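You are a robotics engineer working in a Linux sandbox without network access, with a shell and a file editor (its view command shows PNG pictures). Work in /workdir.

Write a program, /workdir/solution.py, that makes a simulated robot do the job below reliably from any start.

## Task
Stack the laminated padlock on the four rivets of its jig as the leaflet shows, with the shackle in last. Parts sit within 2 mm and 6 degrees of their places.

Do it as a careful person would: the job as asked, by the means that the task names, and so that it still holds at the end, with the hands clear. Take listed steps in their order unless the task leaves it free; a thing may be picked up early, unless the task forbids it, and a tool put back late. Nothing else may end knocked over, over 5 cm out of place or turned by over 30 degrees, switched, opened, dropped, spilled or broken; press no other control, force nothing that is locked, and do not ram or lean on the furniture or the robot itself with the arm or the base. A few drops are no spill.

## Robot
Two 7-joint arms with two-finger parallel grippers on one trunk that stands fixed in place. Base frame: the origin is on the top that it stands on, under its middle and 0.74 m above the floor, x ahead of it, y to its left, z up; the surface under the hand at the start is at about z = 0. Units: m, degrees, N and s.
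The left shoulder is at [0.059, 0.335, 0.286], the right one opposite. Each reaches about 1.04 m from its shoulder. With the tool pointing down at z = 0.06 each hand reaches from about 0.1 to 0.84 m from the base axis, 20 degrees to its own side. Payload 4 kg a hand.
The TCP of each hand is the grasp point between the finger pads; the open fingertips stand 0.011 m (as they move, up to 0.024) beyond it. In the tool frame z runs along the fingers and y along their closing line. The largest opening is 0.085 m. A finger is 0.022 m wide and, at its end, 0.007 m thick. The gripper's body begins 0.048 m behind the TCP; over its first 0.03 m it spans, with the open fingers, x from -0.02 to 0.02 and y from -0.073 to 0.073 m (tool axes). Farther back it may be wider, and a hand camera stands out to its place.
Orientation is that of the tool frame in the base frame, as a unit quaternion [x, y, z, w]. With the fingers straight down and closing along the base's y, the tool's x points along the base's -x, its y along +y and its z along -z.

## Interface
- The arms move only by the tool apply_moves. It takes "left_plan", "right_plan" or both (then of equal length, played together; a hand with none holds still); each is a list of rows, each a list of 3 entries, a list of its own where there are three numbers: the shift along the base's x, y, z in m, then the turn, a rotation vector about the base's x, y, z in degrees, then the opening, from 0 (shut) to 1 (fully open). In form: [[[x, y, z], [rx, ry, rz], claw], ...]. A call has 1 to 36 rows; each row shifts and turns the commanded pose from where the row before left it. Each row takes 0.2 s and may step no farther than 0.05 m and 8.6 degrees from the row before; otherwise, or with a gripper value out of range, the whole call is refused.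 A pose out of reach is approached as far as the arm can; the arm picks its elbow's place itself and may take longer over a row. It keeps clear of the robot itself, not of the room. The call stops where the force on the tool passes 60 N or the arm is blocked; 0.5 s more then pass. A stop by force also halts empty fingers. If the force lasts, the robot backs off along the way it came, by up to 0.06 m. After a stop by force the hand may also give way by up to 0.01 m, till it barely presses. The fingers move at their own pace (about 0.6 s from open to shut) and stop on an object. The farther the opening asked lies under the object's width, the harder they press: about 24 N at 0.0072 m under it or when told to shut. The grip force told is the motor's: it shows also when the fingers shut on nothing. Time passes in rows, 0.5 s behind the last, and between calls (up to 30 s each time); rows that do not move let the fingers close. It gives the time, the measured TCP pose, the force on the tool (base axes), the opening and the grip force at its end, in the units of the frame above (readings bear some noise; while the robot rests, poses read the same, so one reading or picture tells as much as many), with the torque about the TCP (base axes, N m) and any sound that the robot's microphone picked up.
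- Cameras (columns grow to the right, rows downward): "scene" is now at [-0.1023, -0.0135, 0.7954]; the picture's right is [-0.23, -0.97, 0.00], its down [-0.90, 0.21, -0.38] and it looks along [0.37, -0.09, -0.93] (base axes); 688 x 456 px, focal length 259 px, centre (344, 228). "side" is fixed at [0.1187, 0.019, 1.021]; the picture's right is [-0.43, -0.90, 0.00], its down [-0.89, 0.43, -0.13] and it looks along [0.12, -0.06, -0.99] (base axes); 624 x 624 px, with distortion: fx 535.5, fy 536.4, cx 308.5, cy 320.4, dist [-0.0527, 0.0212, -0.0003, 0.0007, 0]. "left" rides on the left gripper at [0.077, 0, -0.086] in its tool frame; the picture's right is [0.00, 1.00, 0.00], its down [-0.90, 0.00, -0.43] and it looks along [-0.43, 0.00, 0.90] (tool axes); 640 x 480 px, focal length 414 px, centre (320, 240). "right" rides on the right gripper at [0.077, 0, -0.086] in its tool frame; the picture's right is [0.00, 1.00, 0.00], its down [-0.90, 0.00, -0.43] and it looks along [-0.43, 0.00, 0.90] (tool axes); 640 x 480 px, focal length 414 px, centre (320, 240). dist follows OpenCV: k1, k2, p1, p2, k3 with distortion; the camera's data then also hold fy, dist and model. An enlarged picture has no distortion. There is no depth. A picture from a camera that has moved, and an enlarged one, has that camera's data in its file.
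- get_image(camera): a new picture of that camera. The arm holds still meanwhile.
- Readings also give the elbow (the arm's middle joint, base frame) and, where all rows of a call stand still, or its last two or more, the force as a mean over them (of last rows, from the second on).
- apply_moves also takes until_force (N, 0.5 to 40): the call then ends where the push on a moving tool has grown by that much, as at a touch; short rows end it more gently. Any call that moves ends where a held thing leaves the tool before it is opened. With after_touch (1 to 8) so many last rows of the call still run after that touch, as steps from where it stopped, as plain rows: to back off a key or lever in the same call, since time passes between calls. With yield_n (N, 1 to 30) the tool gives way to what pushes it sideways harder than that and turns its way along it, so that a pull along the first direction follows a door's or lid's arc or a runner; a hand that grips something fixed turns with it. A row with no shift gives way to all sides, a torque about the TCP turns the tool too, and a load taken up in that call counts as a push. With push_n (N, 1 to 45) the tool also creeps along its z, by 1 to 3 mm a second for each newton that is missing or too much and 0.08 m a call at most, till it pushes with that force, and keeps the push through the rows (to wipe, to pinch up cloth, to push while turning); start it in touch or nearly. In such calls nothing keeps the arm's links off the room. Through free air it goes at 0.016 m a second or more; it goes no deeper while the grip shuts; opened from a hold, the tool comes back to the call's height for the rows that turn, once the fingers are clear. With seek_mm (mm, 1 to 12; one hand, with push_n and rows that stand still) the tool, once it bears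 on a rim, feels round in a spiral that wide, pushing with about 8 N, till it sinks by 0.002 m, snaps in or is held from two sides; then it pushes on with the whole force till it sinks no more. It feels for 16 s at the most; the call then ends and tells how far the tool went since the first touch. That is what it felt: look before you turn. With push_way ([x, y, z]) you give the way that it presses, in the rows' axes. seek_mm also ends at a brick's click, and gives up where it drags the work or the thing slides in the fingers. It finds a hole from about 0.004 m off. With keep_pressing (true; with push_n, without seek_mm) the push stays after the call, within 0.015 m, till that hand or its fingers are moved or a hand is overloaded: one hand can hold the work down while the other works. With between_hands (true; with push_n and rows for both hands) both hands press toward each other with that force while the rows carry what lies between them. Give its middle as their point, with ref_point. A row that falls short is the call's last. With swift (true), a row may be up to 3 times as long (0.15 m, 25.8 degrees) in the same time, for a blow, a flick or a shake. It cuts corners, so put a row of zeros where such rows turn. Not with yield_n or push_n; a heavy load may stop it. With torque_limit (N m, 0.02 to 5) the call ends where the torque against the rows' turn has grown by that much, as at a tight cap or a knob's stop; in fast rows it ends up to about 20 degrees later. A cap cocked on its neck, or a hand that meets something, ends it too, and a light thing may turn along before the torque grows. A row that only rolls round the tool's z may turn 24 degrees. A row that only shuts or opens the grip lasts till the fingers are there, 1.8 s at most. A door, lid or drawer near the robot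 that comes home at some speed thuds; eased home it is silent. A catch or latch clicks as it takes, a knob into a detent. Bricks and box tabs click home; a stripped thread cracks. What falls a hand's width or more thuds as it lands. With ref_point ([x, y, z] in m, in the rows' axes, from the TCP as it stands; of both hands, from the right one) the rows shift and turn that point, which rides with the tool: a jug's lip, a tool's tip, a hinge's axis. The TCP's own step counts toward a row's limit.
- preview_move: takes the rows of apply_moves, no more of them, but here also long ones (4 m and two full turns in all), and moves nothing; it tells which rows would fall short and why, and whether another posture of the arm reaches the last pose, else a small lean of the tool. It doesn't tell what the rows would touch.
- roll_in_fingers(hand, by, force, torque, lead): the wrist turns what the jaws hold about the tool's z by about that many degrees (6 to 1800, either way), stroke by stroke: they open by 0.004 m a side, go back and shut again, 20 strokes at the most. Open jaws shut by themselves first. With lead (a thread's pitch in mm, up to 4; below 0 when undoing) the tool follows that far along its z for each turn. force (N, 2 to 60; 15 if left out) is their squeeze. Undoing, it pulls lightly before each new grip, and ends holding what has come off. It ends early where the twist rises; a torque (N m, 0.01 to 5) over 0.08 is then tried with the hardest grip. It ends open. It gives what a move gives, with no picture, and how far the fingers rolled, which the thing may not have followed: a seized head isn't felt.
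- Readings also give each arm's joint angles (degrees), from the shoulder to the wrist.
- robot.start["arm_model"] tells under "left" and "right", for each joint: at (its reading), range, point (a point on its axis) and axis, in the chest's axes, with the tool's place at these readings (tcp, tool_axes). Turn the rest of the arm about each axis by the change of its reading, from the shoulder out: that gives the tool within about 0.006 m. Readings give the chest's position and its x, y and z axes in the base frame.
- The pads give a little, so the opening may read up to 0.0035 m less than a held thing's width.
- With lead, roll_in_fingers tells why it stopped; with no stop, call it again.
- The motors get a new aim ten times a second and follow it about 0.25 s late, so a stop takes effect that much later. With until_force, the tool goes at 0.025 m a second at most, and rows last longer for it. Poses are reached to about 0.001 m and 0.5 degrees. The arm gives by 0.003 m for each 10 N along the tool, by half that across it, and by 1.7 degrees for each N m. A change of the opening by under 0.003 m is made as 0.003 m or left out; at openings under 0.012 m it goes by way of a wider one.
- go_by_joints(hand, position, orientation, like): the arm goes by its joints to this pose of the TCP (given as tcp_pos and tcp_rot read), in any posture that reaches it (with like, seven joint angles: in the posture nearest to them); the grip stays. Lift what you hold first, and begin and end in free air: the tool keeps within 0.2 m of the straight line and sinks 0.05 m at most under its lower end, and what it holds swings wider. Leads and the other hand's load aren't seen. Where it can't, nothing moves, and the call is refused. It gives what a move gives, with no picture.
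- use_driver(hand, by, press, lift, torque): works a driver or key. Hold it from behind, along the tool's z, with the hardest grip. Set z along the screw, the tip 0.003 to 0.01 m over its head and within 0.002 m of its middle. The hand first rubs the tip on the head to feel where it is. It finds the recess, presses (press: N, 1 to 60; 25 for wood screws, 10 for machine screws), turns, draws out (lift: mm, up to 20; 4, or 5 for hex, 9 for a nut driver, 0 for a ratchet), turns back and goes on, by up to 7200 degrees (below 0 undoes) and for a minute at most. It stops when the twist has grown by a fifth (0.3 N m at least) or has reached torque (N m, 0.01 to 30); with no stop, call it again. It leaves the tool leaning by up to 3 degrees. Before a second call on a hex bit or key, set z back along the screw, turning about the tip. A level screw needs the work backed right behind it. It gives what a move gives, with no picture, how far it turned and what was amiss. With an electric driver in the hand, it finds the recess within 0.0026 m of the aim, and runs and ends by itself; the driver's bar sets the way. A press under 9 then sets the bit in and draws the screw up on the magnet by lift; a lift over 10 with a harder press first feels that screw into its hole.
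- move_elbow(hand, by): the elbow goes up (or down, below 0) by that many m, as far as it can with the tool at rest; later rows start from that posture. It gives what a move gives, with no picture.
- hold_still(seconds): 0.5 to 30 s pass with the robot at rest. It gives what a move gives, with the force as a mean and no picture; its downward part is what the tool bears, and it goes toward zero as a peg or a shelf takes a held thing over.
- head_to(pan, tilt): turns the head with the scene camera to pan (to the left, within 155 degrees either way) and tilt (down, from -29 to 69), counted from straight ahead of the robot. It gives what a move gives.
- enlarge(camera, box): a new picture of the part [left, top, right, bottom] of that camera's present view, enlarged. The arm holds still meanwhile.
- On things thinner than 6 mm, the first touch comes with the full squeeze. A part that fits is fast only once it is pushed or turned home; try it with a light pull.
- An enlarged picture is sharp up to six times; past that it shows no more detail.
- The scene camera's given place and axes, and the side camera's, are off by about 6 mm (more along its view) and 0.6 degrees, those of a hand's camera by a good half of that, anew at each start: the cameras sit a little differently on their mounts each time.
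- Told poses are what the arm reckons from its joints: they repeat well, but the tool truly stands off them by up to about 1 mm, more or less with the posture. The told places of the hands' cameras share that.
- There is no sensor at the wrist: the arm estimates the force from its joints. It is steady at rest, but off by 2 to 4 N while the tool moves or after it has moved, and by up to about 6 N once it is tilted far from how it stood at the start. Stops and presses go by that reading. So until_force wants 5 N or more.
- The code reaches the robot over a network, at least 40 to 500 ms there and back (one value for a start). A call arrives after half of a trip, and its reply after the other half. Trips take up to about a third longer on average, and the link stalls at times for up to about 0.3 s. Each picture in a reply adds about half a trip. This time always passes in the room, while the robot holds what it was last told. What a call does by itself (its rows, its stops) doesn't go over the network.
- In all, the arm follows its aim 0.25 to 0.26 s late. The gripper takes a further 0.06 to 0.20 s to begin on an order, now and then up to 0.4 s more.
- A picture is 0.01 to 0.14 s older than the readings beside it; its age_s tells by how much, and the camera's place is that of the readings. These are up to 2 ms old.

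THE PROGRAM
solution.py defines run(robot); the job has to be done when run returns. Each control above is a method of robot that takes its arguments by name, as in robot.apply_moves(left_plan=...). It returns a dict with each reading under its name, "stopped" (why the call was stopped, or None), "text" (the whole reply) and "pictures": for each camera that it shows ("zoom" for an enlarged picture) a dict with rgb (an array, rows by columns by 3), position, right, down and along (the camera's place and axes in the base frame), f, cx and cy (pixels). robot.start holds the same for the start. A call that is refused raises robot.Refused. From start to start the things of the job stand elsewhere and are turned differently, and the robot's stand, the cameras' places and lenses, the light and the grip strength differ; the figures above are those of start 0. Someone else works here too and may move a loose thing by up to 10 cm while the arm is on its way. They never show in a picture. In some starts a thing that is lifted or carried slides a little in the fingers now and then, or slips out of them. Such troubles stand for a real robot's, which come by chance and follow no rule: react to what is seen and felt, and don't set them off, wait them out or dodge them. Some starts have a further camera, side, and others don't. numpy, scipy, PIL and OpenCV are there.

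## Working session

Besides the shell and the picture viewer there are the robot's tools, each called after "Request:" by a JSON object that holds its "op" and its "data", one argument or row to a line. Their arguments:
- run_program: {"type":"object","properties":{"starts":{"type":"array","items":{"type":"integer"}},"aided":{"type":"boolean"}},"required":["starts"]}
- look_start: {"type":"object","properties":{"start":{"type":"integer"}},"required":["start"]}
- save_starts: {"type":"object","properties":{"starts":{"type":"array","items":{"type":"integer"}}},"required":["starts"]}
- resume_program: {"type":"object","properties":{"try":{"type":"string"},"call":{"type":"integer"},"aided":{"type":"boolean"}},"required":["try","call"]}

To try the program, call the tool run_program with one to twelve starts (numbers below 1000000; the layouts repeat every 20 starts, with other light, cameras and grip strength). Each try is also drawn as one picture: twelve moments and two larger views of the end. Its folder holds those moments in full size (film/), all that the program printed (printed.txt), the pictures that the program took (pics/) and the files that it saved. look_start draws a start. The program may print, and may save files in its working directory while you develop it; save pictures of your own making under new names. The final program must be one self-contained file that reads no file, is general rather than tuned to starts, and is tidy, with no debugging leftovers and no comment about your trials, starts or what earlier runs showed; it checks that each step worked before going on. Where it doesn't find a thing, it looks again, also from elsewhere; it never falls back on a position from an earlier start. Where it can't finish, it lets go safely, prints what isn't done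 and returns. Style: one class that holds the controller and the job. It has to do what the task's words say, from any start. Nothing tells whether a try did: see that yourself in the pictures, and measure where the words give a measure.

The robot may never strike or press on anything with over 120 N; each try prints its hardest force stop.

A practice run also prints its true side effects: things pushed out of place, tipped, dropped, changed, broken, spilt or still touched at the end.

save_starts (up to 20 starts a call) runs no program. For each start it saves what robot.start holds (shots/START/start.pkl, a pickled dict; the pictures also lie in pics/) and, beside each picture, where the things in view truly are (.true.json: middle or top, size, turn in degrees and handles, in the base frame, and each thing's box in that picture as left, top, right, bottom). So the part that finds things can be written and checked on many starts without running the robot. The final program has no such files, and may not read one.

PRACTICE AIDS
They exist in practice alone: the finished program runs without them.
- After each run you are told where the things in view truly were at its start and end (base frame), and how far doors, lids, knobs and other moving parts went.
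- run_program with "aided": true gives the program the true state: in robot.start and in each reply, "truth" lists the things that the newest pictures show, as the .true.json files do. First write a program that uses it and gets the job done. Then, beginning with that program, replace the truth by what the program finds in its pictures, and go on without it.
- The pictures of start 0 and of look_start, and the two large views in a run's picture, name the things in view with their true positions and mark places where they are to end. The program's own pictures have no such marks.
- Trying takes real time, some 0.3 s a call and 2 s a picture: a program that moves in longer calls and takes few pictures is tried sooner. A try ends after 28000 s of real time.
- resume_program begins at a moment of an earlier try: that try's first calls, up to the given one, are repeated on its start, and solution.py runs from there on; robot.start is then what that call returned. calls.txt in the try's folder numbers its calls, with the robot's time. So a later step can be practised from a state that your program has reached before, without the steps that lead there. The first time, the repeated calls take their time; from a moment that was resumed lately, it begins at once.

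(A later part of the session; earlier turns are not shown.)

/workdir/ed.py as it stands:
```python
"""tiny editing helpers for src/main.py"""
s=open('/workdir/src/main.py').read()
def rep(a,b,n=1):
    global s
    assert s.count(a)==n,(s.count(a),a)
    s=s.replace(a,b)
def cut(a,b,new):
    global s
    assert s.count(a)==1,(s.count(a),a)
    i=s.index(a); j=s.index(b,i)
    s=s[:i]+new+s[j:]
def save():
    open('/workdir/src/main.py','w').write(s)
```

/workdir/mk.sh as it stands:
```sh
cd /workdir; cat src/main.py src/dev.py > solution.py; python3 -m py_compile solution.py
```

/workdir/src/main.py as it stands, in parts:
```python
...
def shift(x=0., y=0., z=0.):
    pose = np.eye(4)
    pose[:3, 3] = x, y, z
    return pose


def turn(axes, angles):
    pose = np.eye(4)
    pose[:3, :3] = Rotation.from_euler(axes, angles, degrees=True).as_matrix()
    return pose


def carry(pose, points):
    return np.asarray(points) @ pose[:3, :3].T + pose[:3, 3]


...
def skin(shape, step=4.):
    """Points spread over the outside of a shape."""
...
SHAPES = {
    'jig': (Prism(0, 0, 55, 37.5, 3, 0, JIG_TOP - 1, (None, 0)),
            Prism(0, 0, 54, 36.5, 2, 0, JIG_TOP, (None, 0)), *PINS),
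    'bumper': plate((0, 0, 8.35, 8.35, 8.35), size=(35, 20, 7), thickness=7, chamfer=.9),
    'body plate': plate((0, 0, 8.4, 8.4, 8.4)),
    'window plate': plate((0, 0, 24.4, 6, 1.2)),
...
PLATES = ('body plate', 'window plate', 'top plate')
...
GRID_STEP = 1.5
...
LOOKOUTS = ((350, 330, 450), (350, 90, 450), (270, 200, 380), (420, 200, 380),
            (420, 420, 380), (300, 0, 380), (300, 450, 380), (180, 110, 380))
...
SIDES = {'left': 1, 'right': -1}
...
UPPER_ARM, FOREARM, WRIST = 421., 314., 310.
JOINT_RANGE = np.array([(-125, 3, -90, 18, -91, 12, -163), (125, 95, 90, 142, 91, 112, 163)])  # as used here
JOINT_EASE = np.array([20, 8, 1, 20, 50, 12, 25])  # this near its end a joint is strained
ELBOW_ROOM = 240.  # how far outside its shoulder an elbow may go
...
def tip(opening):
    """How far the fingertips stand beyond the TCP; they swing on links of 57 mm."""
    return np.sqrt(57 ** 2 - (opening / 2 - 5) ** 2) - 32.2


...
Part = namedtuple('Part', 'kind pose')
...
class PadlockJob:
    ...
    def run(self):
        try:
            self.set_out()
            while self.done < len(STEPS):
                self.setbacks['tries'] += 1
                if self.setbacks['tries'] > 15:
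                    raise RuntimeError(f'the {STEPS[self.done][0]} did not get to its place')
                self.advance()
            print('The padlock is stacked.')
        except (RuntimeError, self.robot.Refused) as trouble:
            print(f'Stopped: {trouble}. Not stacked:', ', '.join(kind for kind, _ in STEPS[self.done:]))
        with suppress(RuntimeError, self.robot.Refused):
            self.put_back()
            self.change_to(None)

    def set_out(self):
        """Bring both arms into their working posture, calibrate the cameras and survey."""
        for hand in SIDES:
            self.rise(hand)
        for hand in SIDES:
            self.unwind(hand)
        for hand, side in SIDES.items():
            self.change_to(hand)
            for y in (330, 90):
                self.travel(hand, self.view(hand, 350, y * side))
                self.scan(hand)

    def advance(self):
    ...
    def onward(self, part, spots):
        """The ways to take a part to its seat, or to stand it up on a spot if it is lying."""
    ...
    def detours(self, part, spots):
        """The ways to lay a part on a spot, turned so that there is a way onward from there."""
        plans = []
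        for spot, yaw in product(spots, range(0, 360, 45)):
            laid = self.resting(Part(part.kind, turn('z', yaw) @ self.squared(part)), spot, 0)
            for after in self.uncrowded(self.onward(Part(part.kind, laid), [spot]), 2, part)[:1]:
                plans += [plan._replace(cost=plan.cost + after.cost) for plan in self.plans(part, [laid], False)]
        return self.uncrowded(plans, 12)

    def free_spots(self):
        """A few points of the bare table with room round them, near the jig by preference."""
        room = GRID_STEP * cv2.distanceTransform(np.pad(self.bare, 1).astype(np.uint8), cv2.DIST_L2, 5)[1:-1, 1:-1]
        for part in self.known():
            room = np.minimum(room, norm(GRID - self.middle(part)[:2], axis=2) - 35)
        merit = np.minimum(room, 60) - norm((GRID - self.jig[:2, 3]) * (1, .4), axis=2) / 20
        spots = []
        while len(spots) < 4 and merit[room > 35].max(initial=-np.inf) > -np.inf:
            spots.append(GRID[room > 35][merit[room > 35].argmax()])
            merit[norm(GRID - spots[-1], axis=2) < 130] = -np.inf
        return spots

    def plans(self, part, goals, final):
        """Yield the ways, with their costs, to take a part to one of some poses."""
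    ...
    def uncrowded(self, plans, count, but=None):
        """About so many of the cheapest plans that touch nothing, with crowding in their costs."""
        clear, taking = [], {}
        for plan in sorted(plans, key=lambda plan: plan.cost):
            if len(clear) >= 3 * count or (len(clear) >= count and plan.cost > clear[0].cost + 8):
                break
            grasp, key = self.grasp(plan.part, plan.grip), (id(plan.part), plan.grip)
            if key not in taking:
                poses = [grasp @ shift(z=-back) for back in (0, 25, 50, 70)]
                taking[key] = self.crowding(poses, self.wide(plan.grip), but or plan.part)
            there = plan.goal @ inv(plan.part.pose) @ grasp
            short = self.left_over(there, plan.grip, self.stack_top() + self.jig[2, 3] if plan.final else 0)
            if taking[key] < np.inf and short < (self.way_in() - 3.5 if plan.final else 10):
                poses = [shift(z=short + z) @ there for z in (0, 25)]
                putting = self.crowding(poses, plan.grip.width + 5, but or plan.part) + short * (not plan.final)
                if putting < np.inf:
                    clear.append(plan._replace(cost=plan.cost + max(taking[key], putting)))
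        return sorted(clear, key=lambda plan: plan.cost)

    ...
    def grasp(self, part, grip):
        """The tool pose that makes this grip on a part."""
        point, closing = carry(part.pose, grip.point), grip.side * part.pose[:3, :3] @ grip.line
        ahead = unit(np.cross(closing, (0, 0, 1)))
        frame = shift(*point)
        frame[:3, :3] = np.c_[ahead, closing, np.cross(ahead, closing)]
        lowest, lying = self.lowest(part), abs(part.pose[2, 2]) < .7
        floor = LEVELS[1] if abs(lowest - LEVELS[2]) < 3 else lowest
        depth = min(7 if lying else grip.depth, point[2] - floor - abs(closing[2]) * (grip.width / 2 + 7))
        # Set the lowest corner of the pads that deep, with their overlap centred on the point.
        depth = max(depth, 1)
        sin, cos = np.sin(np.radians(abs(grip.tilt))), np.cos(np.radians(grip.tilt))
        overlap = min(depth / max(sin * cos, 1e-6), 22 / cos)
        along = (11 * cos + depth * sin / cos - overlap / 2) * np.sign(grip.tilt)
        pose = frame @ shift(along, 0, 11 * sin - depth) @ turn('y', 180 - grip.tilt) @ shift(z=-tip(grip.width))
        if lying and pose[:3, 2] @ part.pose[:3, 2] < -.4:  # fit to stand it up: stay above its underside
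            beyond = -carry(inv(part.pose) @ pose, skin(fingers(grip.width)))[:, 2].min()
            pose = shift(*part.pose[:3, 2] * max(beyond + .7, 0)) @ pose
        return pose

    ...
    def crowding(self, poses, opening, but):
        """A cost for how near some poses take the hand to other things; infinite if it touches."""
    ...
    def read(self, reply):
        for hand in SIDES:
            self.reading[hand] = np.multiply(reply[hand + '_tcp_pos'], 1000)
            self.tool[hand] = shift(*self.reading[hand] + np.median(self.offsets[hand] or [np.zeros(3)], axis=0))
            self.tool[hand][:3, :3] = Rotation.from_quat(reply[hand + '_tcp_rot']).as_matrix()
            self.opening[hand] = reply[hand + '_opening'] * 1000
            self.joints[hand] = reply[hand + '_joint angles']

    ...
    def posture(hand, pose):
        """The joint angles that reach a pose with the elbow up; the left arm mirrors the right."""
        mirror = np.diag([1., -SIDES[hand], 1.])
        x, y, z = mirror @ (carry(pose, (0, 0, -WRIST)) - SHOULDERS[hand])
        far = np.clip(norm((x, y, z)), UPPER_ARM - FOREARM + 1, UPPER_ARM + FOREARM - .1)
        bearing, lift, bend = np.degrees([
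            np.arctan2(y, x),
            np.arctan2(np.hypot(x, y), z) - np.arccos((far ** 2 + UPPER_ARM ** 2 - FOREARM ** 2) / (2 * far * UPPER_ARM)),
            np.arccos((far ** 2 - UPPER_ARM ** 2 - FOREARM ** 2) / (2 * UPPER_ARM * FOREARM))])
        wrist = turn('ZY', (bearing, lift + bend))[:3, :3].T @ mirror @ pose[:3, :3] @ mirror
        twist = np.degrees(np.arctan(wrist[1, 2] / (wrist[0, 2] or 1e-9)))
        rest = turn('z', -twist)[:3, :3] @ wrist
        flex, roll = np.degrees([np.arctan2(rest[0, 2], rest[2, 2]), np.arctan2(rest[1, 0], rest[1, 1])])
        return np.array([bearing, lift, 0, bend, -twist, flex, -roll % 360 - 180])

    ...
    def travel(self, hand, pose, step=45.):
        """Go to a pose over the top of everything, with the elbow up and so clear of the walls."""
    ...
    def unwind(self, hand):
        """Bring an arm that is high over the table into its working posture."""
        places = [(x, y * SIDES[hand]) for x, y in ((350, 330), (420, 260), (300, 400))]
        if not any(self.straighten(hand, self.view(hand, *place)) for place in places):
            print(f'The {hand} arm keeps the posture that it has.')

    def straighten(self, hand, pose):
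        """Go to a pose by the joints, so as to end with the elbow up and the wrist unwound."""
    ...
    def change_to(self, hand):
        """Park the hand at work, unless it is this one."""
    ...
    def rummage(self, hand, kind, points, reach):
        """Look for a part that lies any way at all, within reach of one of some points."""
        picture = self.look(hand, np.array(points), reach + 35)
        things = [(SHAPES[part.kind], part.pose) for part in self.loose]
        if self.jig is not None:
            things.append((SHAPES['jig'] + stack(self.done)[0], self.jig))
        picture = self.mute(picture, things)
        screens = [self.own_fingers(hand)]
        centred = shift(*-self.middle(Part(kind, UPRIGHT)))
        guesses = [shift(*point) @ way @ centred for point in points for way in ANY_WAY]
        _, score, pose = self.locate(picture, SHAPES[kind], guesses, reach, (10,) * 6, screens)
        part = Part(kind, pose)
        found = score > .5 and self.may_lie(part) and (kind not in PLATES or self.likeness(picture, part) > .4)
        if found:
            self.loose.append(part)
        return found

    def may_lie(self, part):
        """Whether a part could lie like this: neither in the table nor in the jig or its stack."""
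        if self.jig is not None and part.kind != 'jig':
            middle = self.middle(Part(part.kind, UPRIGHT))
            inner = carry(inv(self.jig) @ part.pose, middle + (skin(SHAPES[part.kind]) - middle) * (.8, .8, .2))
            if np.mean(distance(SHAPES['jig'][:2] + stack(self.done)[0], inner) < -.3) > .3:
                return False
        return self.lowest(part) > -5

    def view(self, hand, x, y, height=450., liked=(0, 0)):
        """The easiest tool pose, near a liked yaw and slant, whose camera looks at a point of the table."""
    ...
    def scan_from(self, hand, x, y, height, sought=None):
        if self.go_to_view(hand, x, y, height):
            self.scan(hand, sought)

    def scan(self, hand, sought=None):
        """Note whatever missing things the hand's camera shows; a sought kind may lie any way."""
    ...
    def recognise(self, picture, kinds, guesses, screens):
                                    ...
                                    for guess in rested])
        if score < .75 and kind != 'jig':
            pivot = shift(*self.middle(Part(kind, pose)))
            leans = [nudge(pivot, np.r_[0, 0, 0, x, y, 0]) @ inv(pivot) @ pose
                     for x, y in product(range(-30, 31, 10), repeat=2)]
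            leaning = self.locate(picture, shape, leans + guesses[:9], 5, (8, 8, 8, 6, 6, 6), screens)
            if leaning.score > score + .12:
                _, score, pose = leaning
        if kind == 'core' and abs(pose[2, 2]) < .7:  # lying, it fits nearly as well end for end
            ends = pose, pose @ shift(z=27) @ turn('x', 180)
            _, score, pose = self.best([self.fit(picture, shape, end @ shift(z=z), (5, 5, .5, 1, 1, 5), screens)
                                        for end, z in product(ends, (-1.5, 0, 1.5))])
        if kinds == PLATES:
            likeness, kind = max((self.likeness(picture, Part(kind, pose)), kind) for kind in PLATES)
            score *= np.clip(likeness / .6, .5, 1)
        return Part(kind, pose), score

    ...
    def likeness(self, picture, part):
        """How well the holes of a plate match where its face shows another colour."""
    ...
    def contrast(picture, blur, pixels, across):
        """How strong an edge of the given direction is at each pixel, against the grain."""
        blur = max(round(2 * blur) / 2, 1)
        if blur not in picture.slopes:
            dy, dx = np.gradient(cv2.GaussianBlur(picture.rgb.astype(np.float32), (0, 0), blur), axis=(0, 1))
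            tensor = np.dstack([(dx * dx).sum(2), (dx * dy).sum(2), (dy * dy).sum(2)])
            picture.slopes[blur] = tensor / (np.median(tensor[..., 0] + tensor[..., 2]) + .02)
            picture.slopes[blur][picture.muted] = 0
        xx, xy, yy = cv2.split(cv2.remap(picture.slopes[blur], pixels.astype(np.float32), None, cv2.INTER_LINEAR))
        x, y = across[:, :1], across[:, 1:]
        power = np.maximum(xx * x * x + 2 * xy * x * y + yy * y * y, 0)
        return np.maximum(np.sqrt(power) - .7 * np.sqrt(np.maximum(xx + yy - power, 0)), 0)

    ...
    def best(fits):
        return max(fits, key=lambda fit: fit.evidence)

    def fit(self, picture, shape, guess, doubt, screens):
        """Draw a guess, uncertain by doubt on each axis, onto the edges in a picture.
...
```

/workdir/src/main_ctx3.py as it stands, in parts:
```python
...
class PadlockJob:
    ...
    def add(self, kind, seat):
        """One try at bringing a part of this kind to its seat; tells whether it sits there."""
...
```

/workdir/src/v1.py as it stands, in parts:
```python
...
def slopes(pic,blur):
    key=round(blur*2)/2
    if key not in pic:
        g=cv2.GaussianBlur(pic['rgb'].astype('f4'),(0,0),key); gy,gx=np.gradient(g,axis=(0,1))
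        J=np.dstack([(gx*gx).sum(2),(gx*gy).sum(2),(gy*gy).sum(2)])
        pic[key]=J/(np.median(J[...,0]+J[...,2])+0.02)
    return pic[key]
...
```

Request:
{"op": "resume_program", "data": {
  "try": "runs/030_start213",
  "call": 251,
  "aided": true
}}

```text
start 213: the program ran to its end; ended at 686 s after 98 calls; force stops 0; side effects: pressed on wallx- with the arm or base; picture: runs/032_start213/film.png
truly, at the start (base frame, m): blue bumper middle [0.178, -0.205, 0.021], turned -89.0 degrees; silver body plate middle [0.187, 0.113, 0.019], turned -84.0 degrees; silver body plate middle [0.32, 0.221, 0.019], turned -84.0 degrees; silver body plate middle [0.167, 0.3, 0.019], turned -84.0 degrees; silver body plate middle [0.258, 0.12, 0.019], turned -84.0 degrees; silver body plate middle [0.249, 0.214, 0.019], turned -84.0 degrees; black window plate middle [0.33, 0.128, 0.019], turned -84.0 degrees; black window plate middle [0.239, 0.307, 0.019], turned -84.0 degrees; black window plate middle [0.25, -0.204, 0.019], turned -89.0 degrees; gold top plate middle [0.177, 0.206, 0.019], turned -84.0 degrees; gold top plate middle [0.311, 0.315, 0.019], turned -84.0 degrees; brass lock core middle [0.356, -0.103, 0.017], turned -93.0 degrees; red locking bar middle [0.271, -0.297, 0.015], turned 46.0 degrees; loose shackle middle [0.323, -0.239, 0.045], turned -89.0 degrees; laminated padlock leaflet middle [0.511, 0.004, 0.133], turned -95.0 degrees; plate board middle [0.249, 0.214, 0.009], turned -84.0 degrees
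truly, at the end (base frame, m): blue bumper middle [0.286, -0.03, 0.02], turned -89.0 degrees; silver body plate middle [0.286, -0.03, 0.033], turned -89.0 degrees; silver body plate middle [0.286, -0.03, 0.029], turned -89.0 degrees; silver body plate middle [0.286, -0.03, 0.041], turned -89.0 degrees; silver body plate middle [0.286, -0.03, 0.025], turned -89.0 degrees; silver body plate middle [0.286, -0.03, 0.037], turned -89.0 degrees; black window plate middle [0.286, -0.03, 0.053], turned -89.0 degrees; black window plate middle [0.286, -0.03, 0.045], turned -89.0 degrees; black window plate middle [0.286, -0.03, 0.049], turned -90.0 degrees; gold top plate middle [0.286, -0.03, 0.057], turned -89.0 degrees; gold top plate middle [0.286, -0.03, 0.061], turned -89.0 degrees; brass lock core middle [0.286, -0.03, 0.033], turned 20.0 degrees; red locking bar middle [0.286, -0.031, 0.049], turned 91.0 degrees; loose shackle middle [0.286, -0.03, 0.079], turned -89.0 degrees; padlock parts board middle [0.251, -0.24, 0.012], turned -89.0 degrees; plate board middle [0.249, 0.214, 0.009], turned -84.0 degrees
True 8 {'left': [-47.3, 15.7, 6.3, 123.1, -2.4, 41.1, 125.2], 'right': [32.4, 31.3, -29.4, 117.3, -153.1, -37.3, 100.6]}
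The padlock is stacked.
```

```bash
cd /workdir && grep "travel\|ELBOW\|SHORT\|plan \|straighten\|ADD" runs/032_start213/trace.txt | sed 's/  */ /g' | cut -c1-170 | head -40; cp src/main.py src/main_ctx7a.py
```

```text
 straighten True
 travel right 489.0 twist -29.4 > 20.4 elbow [0.153, -0.404, 0.69] True t=505.5
 plan bar [ 272.2 -298.4 9. ] left (0, 0, 8.5) [0 1 0] w11 t0 cost 3.9 final True yaw 46>90 ok True
 travel left 507.1 twist 6.3 > -23.4 elbow [0.2281, 0.0028, 0.491] True t=514.9
 travel left 522.9 twist -22.7 > -15.7 elbow [0.2152, 0.173, 0.644] True t=526.4
ADD bar 43 True t=533.6 cpu=1
 plan window plate [ 249.8 -202.9 9. ] left (0, 0, 2) [1 0 0] w64 t0 cost 0.8 final True yaw 1>0 ok True
 travel left 536.5 twist -16.1 > -36.6 elbow [0.268, 0.075, 0.5479] True t=540.3
 ELBOW left [52.6, 55.2, -34.7, 78.0, 33.9, 57.1, 85.0] [0.2739, 0.0609, 0.5291] > [66.7, 50.1, -6.6, 78.7, 6.6, 51.5, 103.9] [0.1919, 0.0361, 0.5559] None clock: 550.0 |
 travel left 548.0 twist -34.7 > -6.5 elbow [0.199, 0.1542, 0.6421] True t=553.0
 move left t=557.2 SHORT [ 0.7 0.3 6.4 0.2 -0.1 -0.2] F [0.8, 1.4, 0.9] w 64.0 stopped in row 14 (left hand): the force on the tool changed by as much as was asked; the c
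 move left t=564.5 SHORT [ 0.4 0. 6.5 -0.1 -0.1 -0.2] F [0.9, 1.5, 0.8] w 64.0 stopped in row 14 (left hand): the force on the tool changed by as much as was asked; the c
ADD window plate 47 True t=576.5 cpu=4
 plan window plate [329.8 125.6 17. ] left (0, 0, 2) [1 0 0] w64 t0 cost 1.8 final True yaw 6>0 ok True
 travel left 578.9 twist -9.1 > -7.6 elbow [0.2061, 0.2491, 0.6721] True t=581.1
 travel left 589.1 twist -5.4 > -9.3 elbow [0.2069, 0.157, 0.6399] True t=592.1
 move left t=596.5 SHORT [ 0.3 0.2 2.3 -0. -0.4 0.2] F [0.3, 1.5, 1.6] w 64.0 stopped in row 13 (left hand): the force on the tool changed by as much as was asked; the co
ADD window plate 51 True t=599.2 cpu=5
 travel left 599.2 twist -9.7 > 27.6 elbow [0.163, 0.397, 0.6881] True t=605.5
 plan top plate [177. 204.9 17. ] right (0, 0, 2) [-1 0 0] w64 t0 cost 3.6 final True yaw -174>-180 ok True
 travel right 607.1 twist 20.3 > 4.5 elbow [0.1159, -0.045, 0.5901] True t=614.2
 travel right 622.4 twist 4.2 > 5.4 elbow [0.1721, -0.1671, 0.6568] True t=625.9
ADD top plate 55 True t=632.4 cpu=6
 plan top plate [310.2 312.4 9. ] right (0, 0, 2) [-1 0 0] w64 t0 cost 0.6 final True yaw -174>-179 ok True
 travel right 634.7 twist 5.6 > 4.6 elbow [0.196, 0.0259, 0.4641] True t=638.1
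 travel right 645.5 twist 4.5 > 3.7 elbow [0.176, -0.1709, 0.6579] True t=649.7
ADD top plate 59 True t=655.9 cpu=7
 plan shackle [ 322.2 -240.5 9. ] right (0, 0, 40) [-1 0 0] w47.6 t0 cost 3.4 final True yaw -179>-179 ok True
 travel right 658.2 twist 4.5 > 9.6 elbow [0.1451, -0.2929, 0.6959] True t=660.7
 travel right 668.7 twist 7.7 > 4.7 elbow [0.1549, -0.196, 0.6729] True t=671.7
 move right t=677.0 SHORT [-0.1 0.2 2.5 0. 0.1 -0.1] F [0.1, -0.8, 1.1] w 47.6 stopped in row 18 (right hand): the force on the tool changed by as much as was asked; the 
ADD shackle 43 True t=679.9 cpu=8
 travel right 679.9 twist 4.8 > 14.3 elbow [0.1439, -0.4101, 0.69] True t=685.9
```

```bash
cd /workdir && awk 'length>100{c++} length>110{d++; print FILENAME":"FNR": "length} END{print c,d}' src/main.py; python3 -m pyflakes src/main.py 2>&1 | head; python3 - <<'EOF'
import ast,re
src=open('src/main.py').read(); t=ast.parse(src)
names=set()
for n in ast.walk(t):
    if isinstance(n,(ast.FunctionDef,)): names.add(n.name)
    if isinstance(n,ast.Assign):
        for x in n.targets:
            for y in ast.walk(x):
                if isinstance(y,ast.Name): names.add(y.id)
                if isinstance(y,ast.Attribute): names.add(y.attr)
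    if isinstance(n,ast.alias): names.add(n.asname or n.name)
for n in sorted(names):
    if len(re.findall(r'\b'+n+r'\b',src))<2: print('once:',n)
for f in ast.walk(t):
    if isinstance(f,ast.FunctionDef):
        st={y.id for y in ast.walk(f) if isinstance(y,ast.Name) and isinstance(y.ctx,ast.Store)}|{a.arg for a in f.args.args}
        ld={y.id for y in ast.walk(f) if isinstance(y,ast.Name) and isinstance(y.ctx,ast.Load)}
        u=st-ld-{'_'}
        if u: print(f.name,u)
        if f.end_lineno-f.lineno>28: print('long',f.name,f.end_lineno-f.lineno)
EOF
```

```text
src/main.py:617: 113
src/main.py:622: 115
src/main.py:668: 112
src/main.py:694: 113
src/main.py:773: 113
src/main.py:842: 122
src/main.py:985: 111
src/main.py:994: 112
src/main.py:1188: 112
src/main.py:1340: 114
70 10
python3.13: No module named pyflakes
once: __init__
long recognise 29
```

```bash
cd /workdir && cat > /tmp/e.py <<'EOF'
from ed import *
rep("""        for hand, side in SIDES.items():
            self.change_to(hand)
            for y in (330, 90):
                self.travel(hand, self.view(hand, 350, y * side))
                self.scan(hand)
""", """        for hand, (x, y, height) in product(SIDES, LOOKOUTS[:2]):
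            self.scan_from(hand, x, y * SIDES[hand], height)
""")
rep("""        places = [(x, y * SIDES[hand]) for x, y in ((350, 330), (420, 260), (300, 400))]
        if not any(self.straighten(hand, self.view(hand, *place)) for place in places):
""", """        poses = (self.view(hand, x, y * SIDES[hand]) for x, y in ((350, 330), (420, 260), (300, 400)))
        if not any(pose is not None and self.straighten(hand, pose) for pose in poses):
""")
rep("except (RuntimeError, self.robot.Refused) as trouble:", "except (RuntimeError, ValueError, self.robot.Refused) as trouble:")
rep("with suppress(RuntimeError, self.robot.Refused):", "with suppress(RuntimeError, ValueError, self.robot.Refused):")
rep("""            for after in self.uncrowded(self.onward(Part(part.kind, laid), [spot]), 2, part)[:1]:
                plans += [plan._replace(cost=plan.cost + after.cost) for plan in self.plans(part, [laid], False)]
""", """            for after in self.uncrowded(self.onward(Part(part.kind, laid), [spot]), 2, part)[:1]:
                plans += [plan._replace(cost=plan.cost + after.cost)
                          for plan in self.plans(part, [laid], False)]
""")
rep("""        room = GRID_STEP * cv2.distanceTransform(np.pad(self.bare, 1).astype(np.uint8), cv2.DIST_L2, 5)[1:-1, 1:-1]
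""", """        fenced = np.pad(self.bare, 1).astype(np.uint8)
        room = GRID_STEP * cv2.distanceTransform(fenced, cv2.DIST_L2, 5)[1:-1, 1:-1]
""")
rep("""                putting = self.crowding(poses, plan.grip.width + 5, but or plan.part) + short * (not plan.final)
""", """                putting = self.crowding(poses, plan.grip.width + 5, but or plan.part)
                putting += 0 if plan.final else short
""")
rep("""        pose = frame @ shift(along, 0, 11 * sin - depth) @ turn('y', 180 - grip.tilt) @ shift(z=-tip(grip.width))
""", """        tips = frame @ shift(along, 0, 11 * sin - depth) @ turn('y', 180 - grip.tilt)
        pose = tips @ shift(z=-tip(grip.width))
""")
rep("""            self.tool[hand] = shift(*self.reading[hand] + np.median(self.offsets[hand] or [np.zeros(3)], axis=0))
""", """            offset = np.median(self.offsets[hand] or [np.zeros(3)], axis=0)
            self.tool[hand] = shift(*self.reading[hand] + offset)
""")
cut("""        bearing, lift, bend = np.degrees([""", """        wrist = turn('ZY', (bearing""", """        at_shoulder = np.arccos((far ** 2 + UPPER_ARM ** 2 - FOREARM ** 2) / (2 * far * UPPER_ARM))
        at_elbow = np.arccos((far ** 2 - UPPER_ARM ** 2 - FOREARM ** 2) / (2 * UPPER_ARM * FOREARM))
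        from_plumb = np.arctan2(np.hypot(x, y), z)
        bearing, lift, bend = np.degrees([np.arctan2(y, x), from_plumb - at_shoulder, at_elbow])
""")
rep("""        found = score > .5 and self.may_lie(part) and (kind not in PLATES or self.likeness(picture, part) > .4)
        if found:
            self.loose.append(part)
        return found
""", """        if score > .5 and self.may_lie(part) and (kind not in PLATES or self.likeness(picture, part) > .4):
            self.loose.append(part)
""")
rep("""            inner = carry(inv(self.jig) @ part.pose, middle + (skin(SHAPES[part.kind]) - middle) * (.8, .8, .2))
""", """            shrunk = middle + (skin(SHAPES[part.kind]) - middle) * (.8, .8, .2)
            inner = carry(inv(self.jig) @ part.pose, shrunk)
""")
rep("""        if kind == 'core' and abs(pose[2, 2]) < .7:  # lying, it fits nearly as well end for end
            ends = pose, pose @ shift(z=27) @ turn('x', 180)
            _, score, pose = self.best([self.fit(picture, shape, end @ shift(z=z), (5, 5, .5, 1, 1, 5), screens)
                                        for end, z in product(ends, (-1.5, 0, 1.5))])
""", """        if kind == 'core' and abs(pose[2, 2]) < .7:  # lying, it fits nearly as well end for end
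            ends = [end @ shift(z=z) for end in (pose, pose @ shift(z=27) @ turn('x', 180))
                    for z in (-1.5, 0, 1.5)]
            _, score, pose = self.best([self.fit(picture, shape, end, (5, 5, .5, 1, 1, 5), screens)
                                        for end in ends])
""")
rep("""        xx, xy, yy = cv2.split(cv2.remap(picture.slopes[blur], pixels.astype(np.float32), None, cv2.INTER_LINEAR))
""", """        sampled = cv2.remap(picture.slopes[blur], pixels.astype(np.float32), None, cv2.INTER_LINEAR)
        xx, xy, yy = cv2.split(sampled)
""")
rep("""JOINT_RANGE = np.array([(-125, 3, -90, 18, -91, 12, -163), (125, 95, 90, 142, 91, 112, 163)])  # as used here
JOINT_EASE""", """# The share of each joint's range in which the elbow stays up and the wrist unwound.
JOINT_RANGE = np.array([(-125, 3, -90, 18, -91, 12, -163), (125, 95, 90, 142, 91, 112, 163)])
JOINT_EASE""")
save()
EOF
PYTHONPATH=/workdir python3 /tmp/e.py && sed -i "s/^_wrap('rummage'.*/_wrap('rummage', lambda s, r, h, kind, *a: _p(f'  rummage p{s._pic} {kind} missing {dict(s.missing())} {_ps(s.loose[-1].pose) if s.loose else None}'))/" src/dev.py && sh mk.sh && awk 'length>110{print FNR": "length}' src/main.py; grep -n "rummage" src/main.py
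```

```text
974:            self.rummage(hand, kind, [carry(self.jig, (0, 0, z)) for z in (25, 45, 65)], 45)
976:    def rummage(self, hand, kind, points, reach):
1049:                    self.rummage(hand, sought, [middle, middle + 15 * sight], 20)
```

View /workdir/start0/pics/000_scene.png

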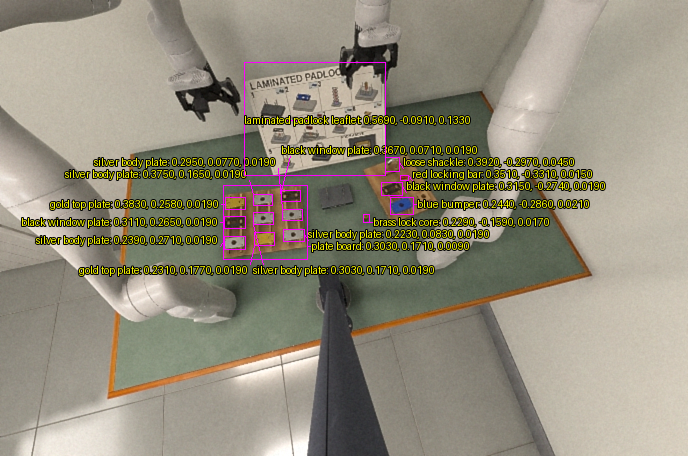

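```bash
cd /workdir && ls runs | head -8; ls runs/001*/ runs/001*/pics | head -40; ls *.png 2>/dev/null
```

```text
002_start0
003_start0
004_start0
005_start12
006_start12
007_start0
008_start0
009_start6ls: cannot access 'runs/001*/': No such file or directory
ls: cannot access 'runs/001*/pics': No such file or directory
```

```bash
cd /workdir && ls runs/002_start0 runs/002_start0/pics | head -70; ls
```

```text
runs/002_start0:
calls.txt
film
film.png
pics
printed.txt
solution.py

runs/002_start0/pics:
000_left.json
000_left.png
000_right.json
000_right.png
000_scene.json
000_scene.png
000_side.json
000_side.png
001_zoom.json
001_zoom.png
004_right.json
004_right.png
005_zoom.json
005_zoom.png
006_zoom.json
006_zoom.png
007_zoom.json
007_zoom.png
008_zoom.json
008_zoom.png
__pycache__
aided0.py
base0.py
conf_test.py
dims.json
dims_new.json
dump.py
ed.py
exp.py
exp_bias.py
exp_seek.py
explib.py
held_test.py
low_stats.py
meas.py
mk.sh
mont.py
pics
plan_test.py
rec_test.py
recshow.py
rect0.py
resume.py
rp.py
runs
shots
slides.py
solution.py
spot_test.py
src
start0
t1.py
t2.py
t3.py
t4.py
tr.sh
trace.txt
truth.py
```

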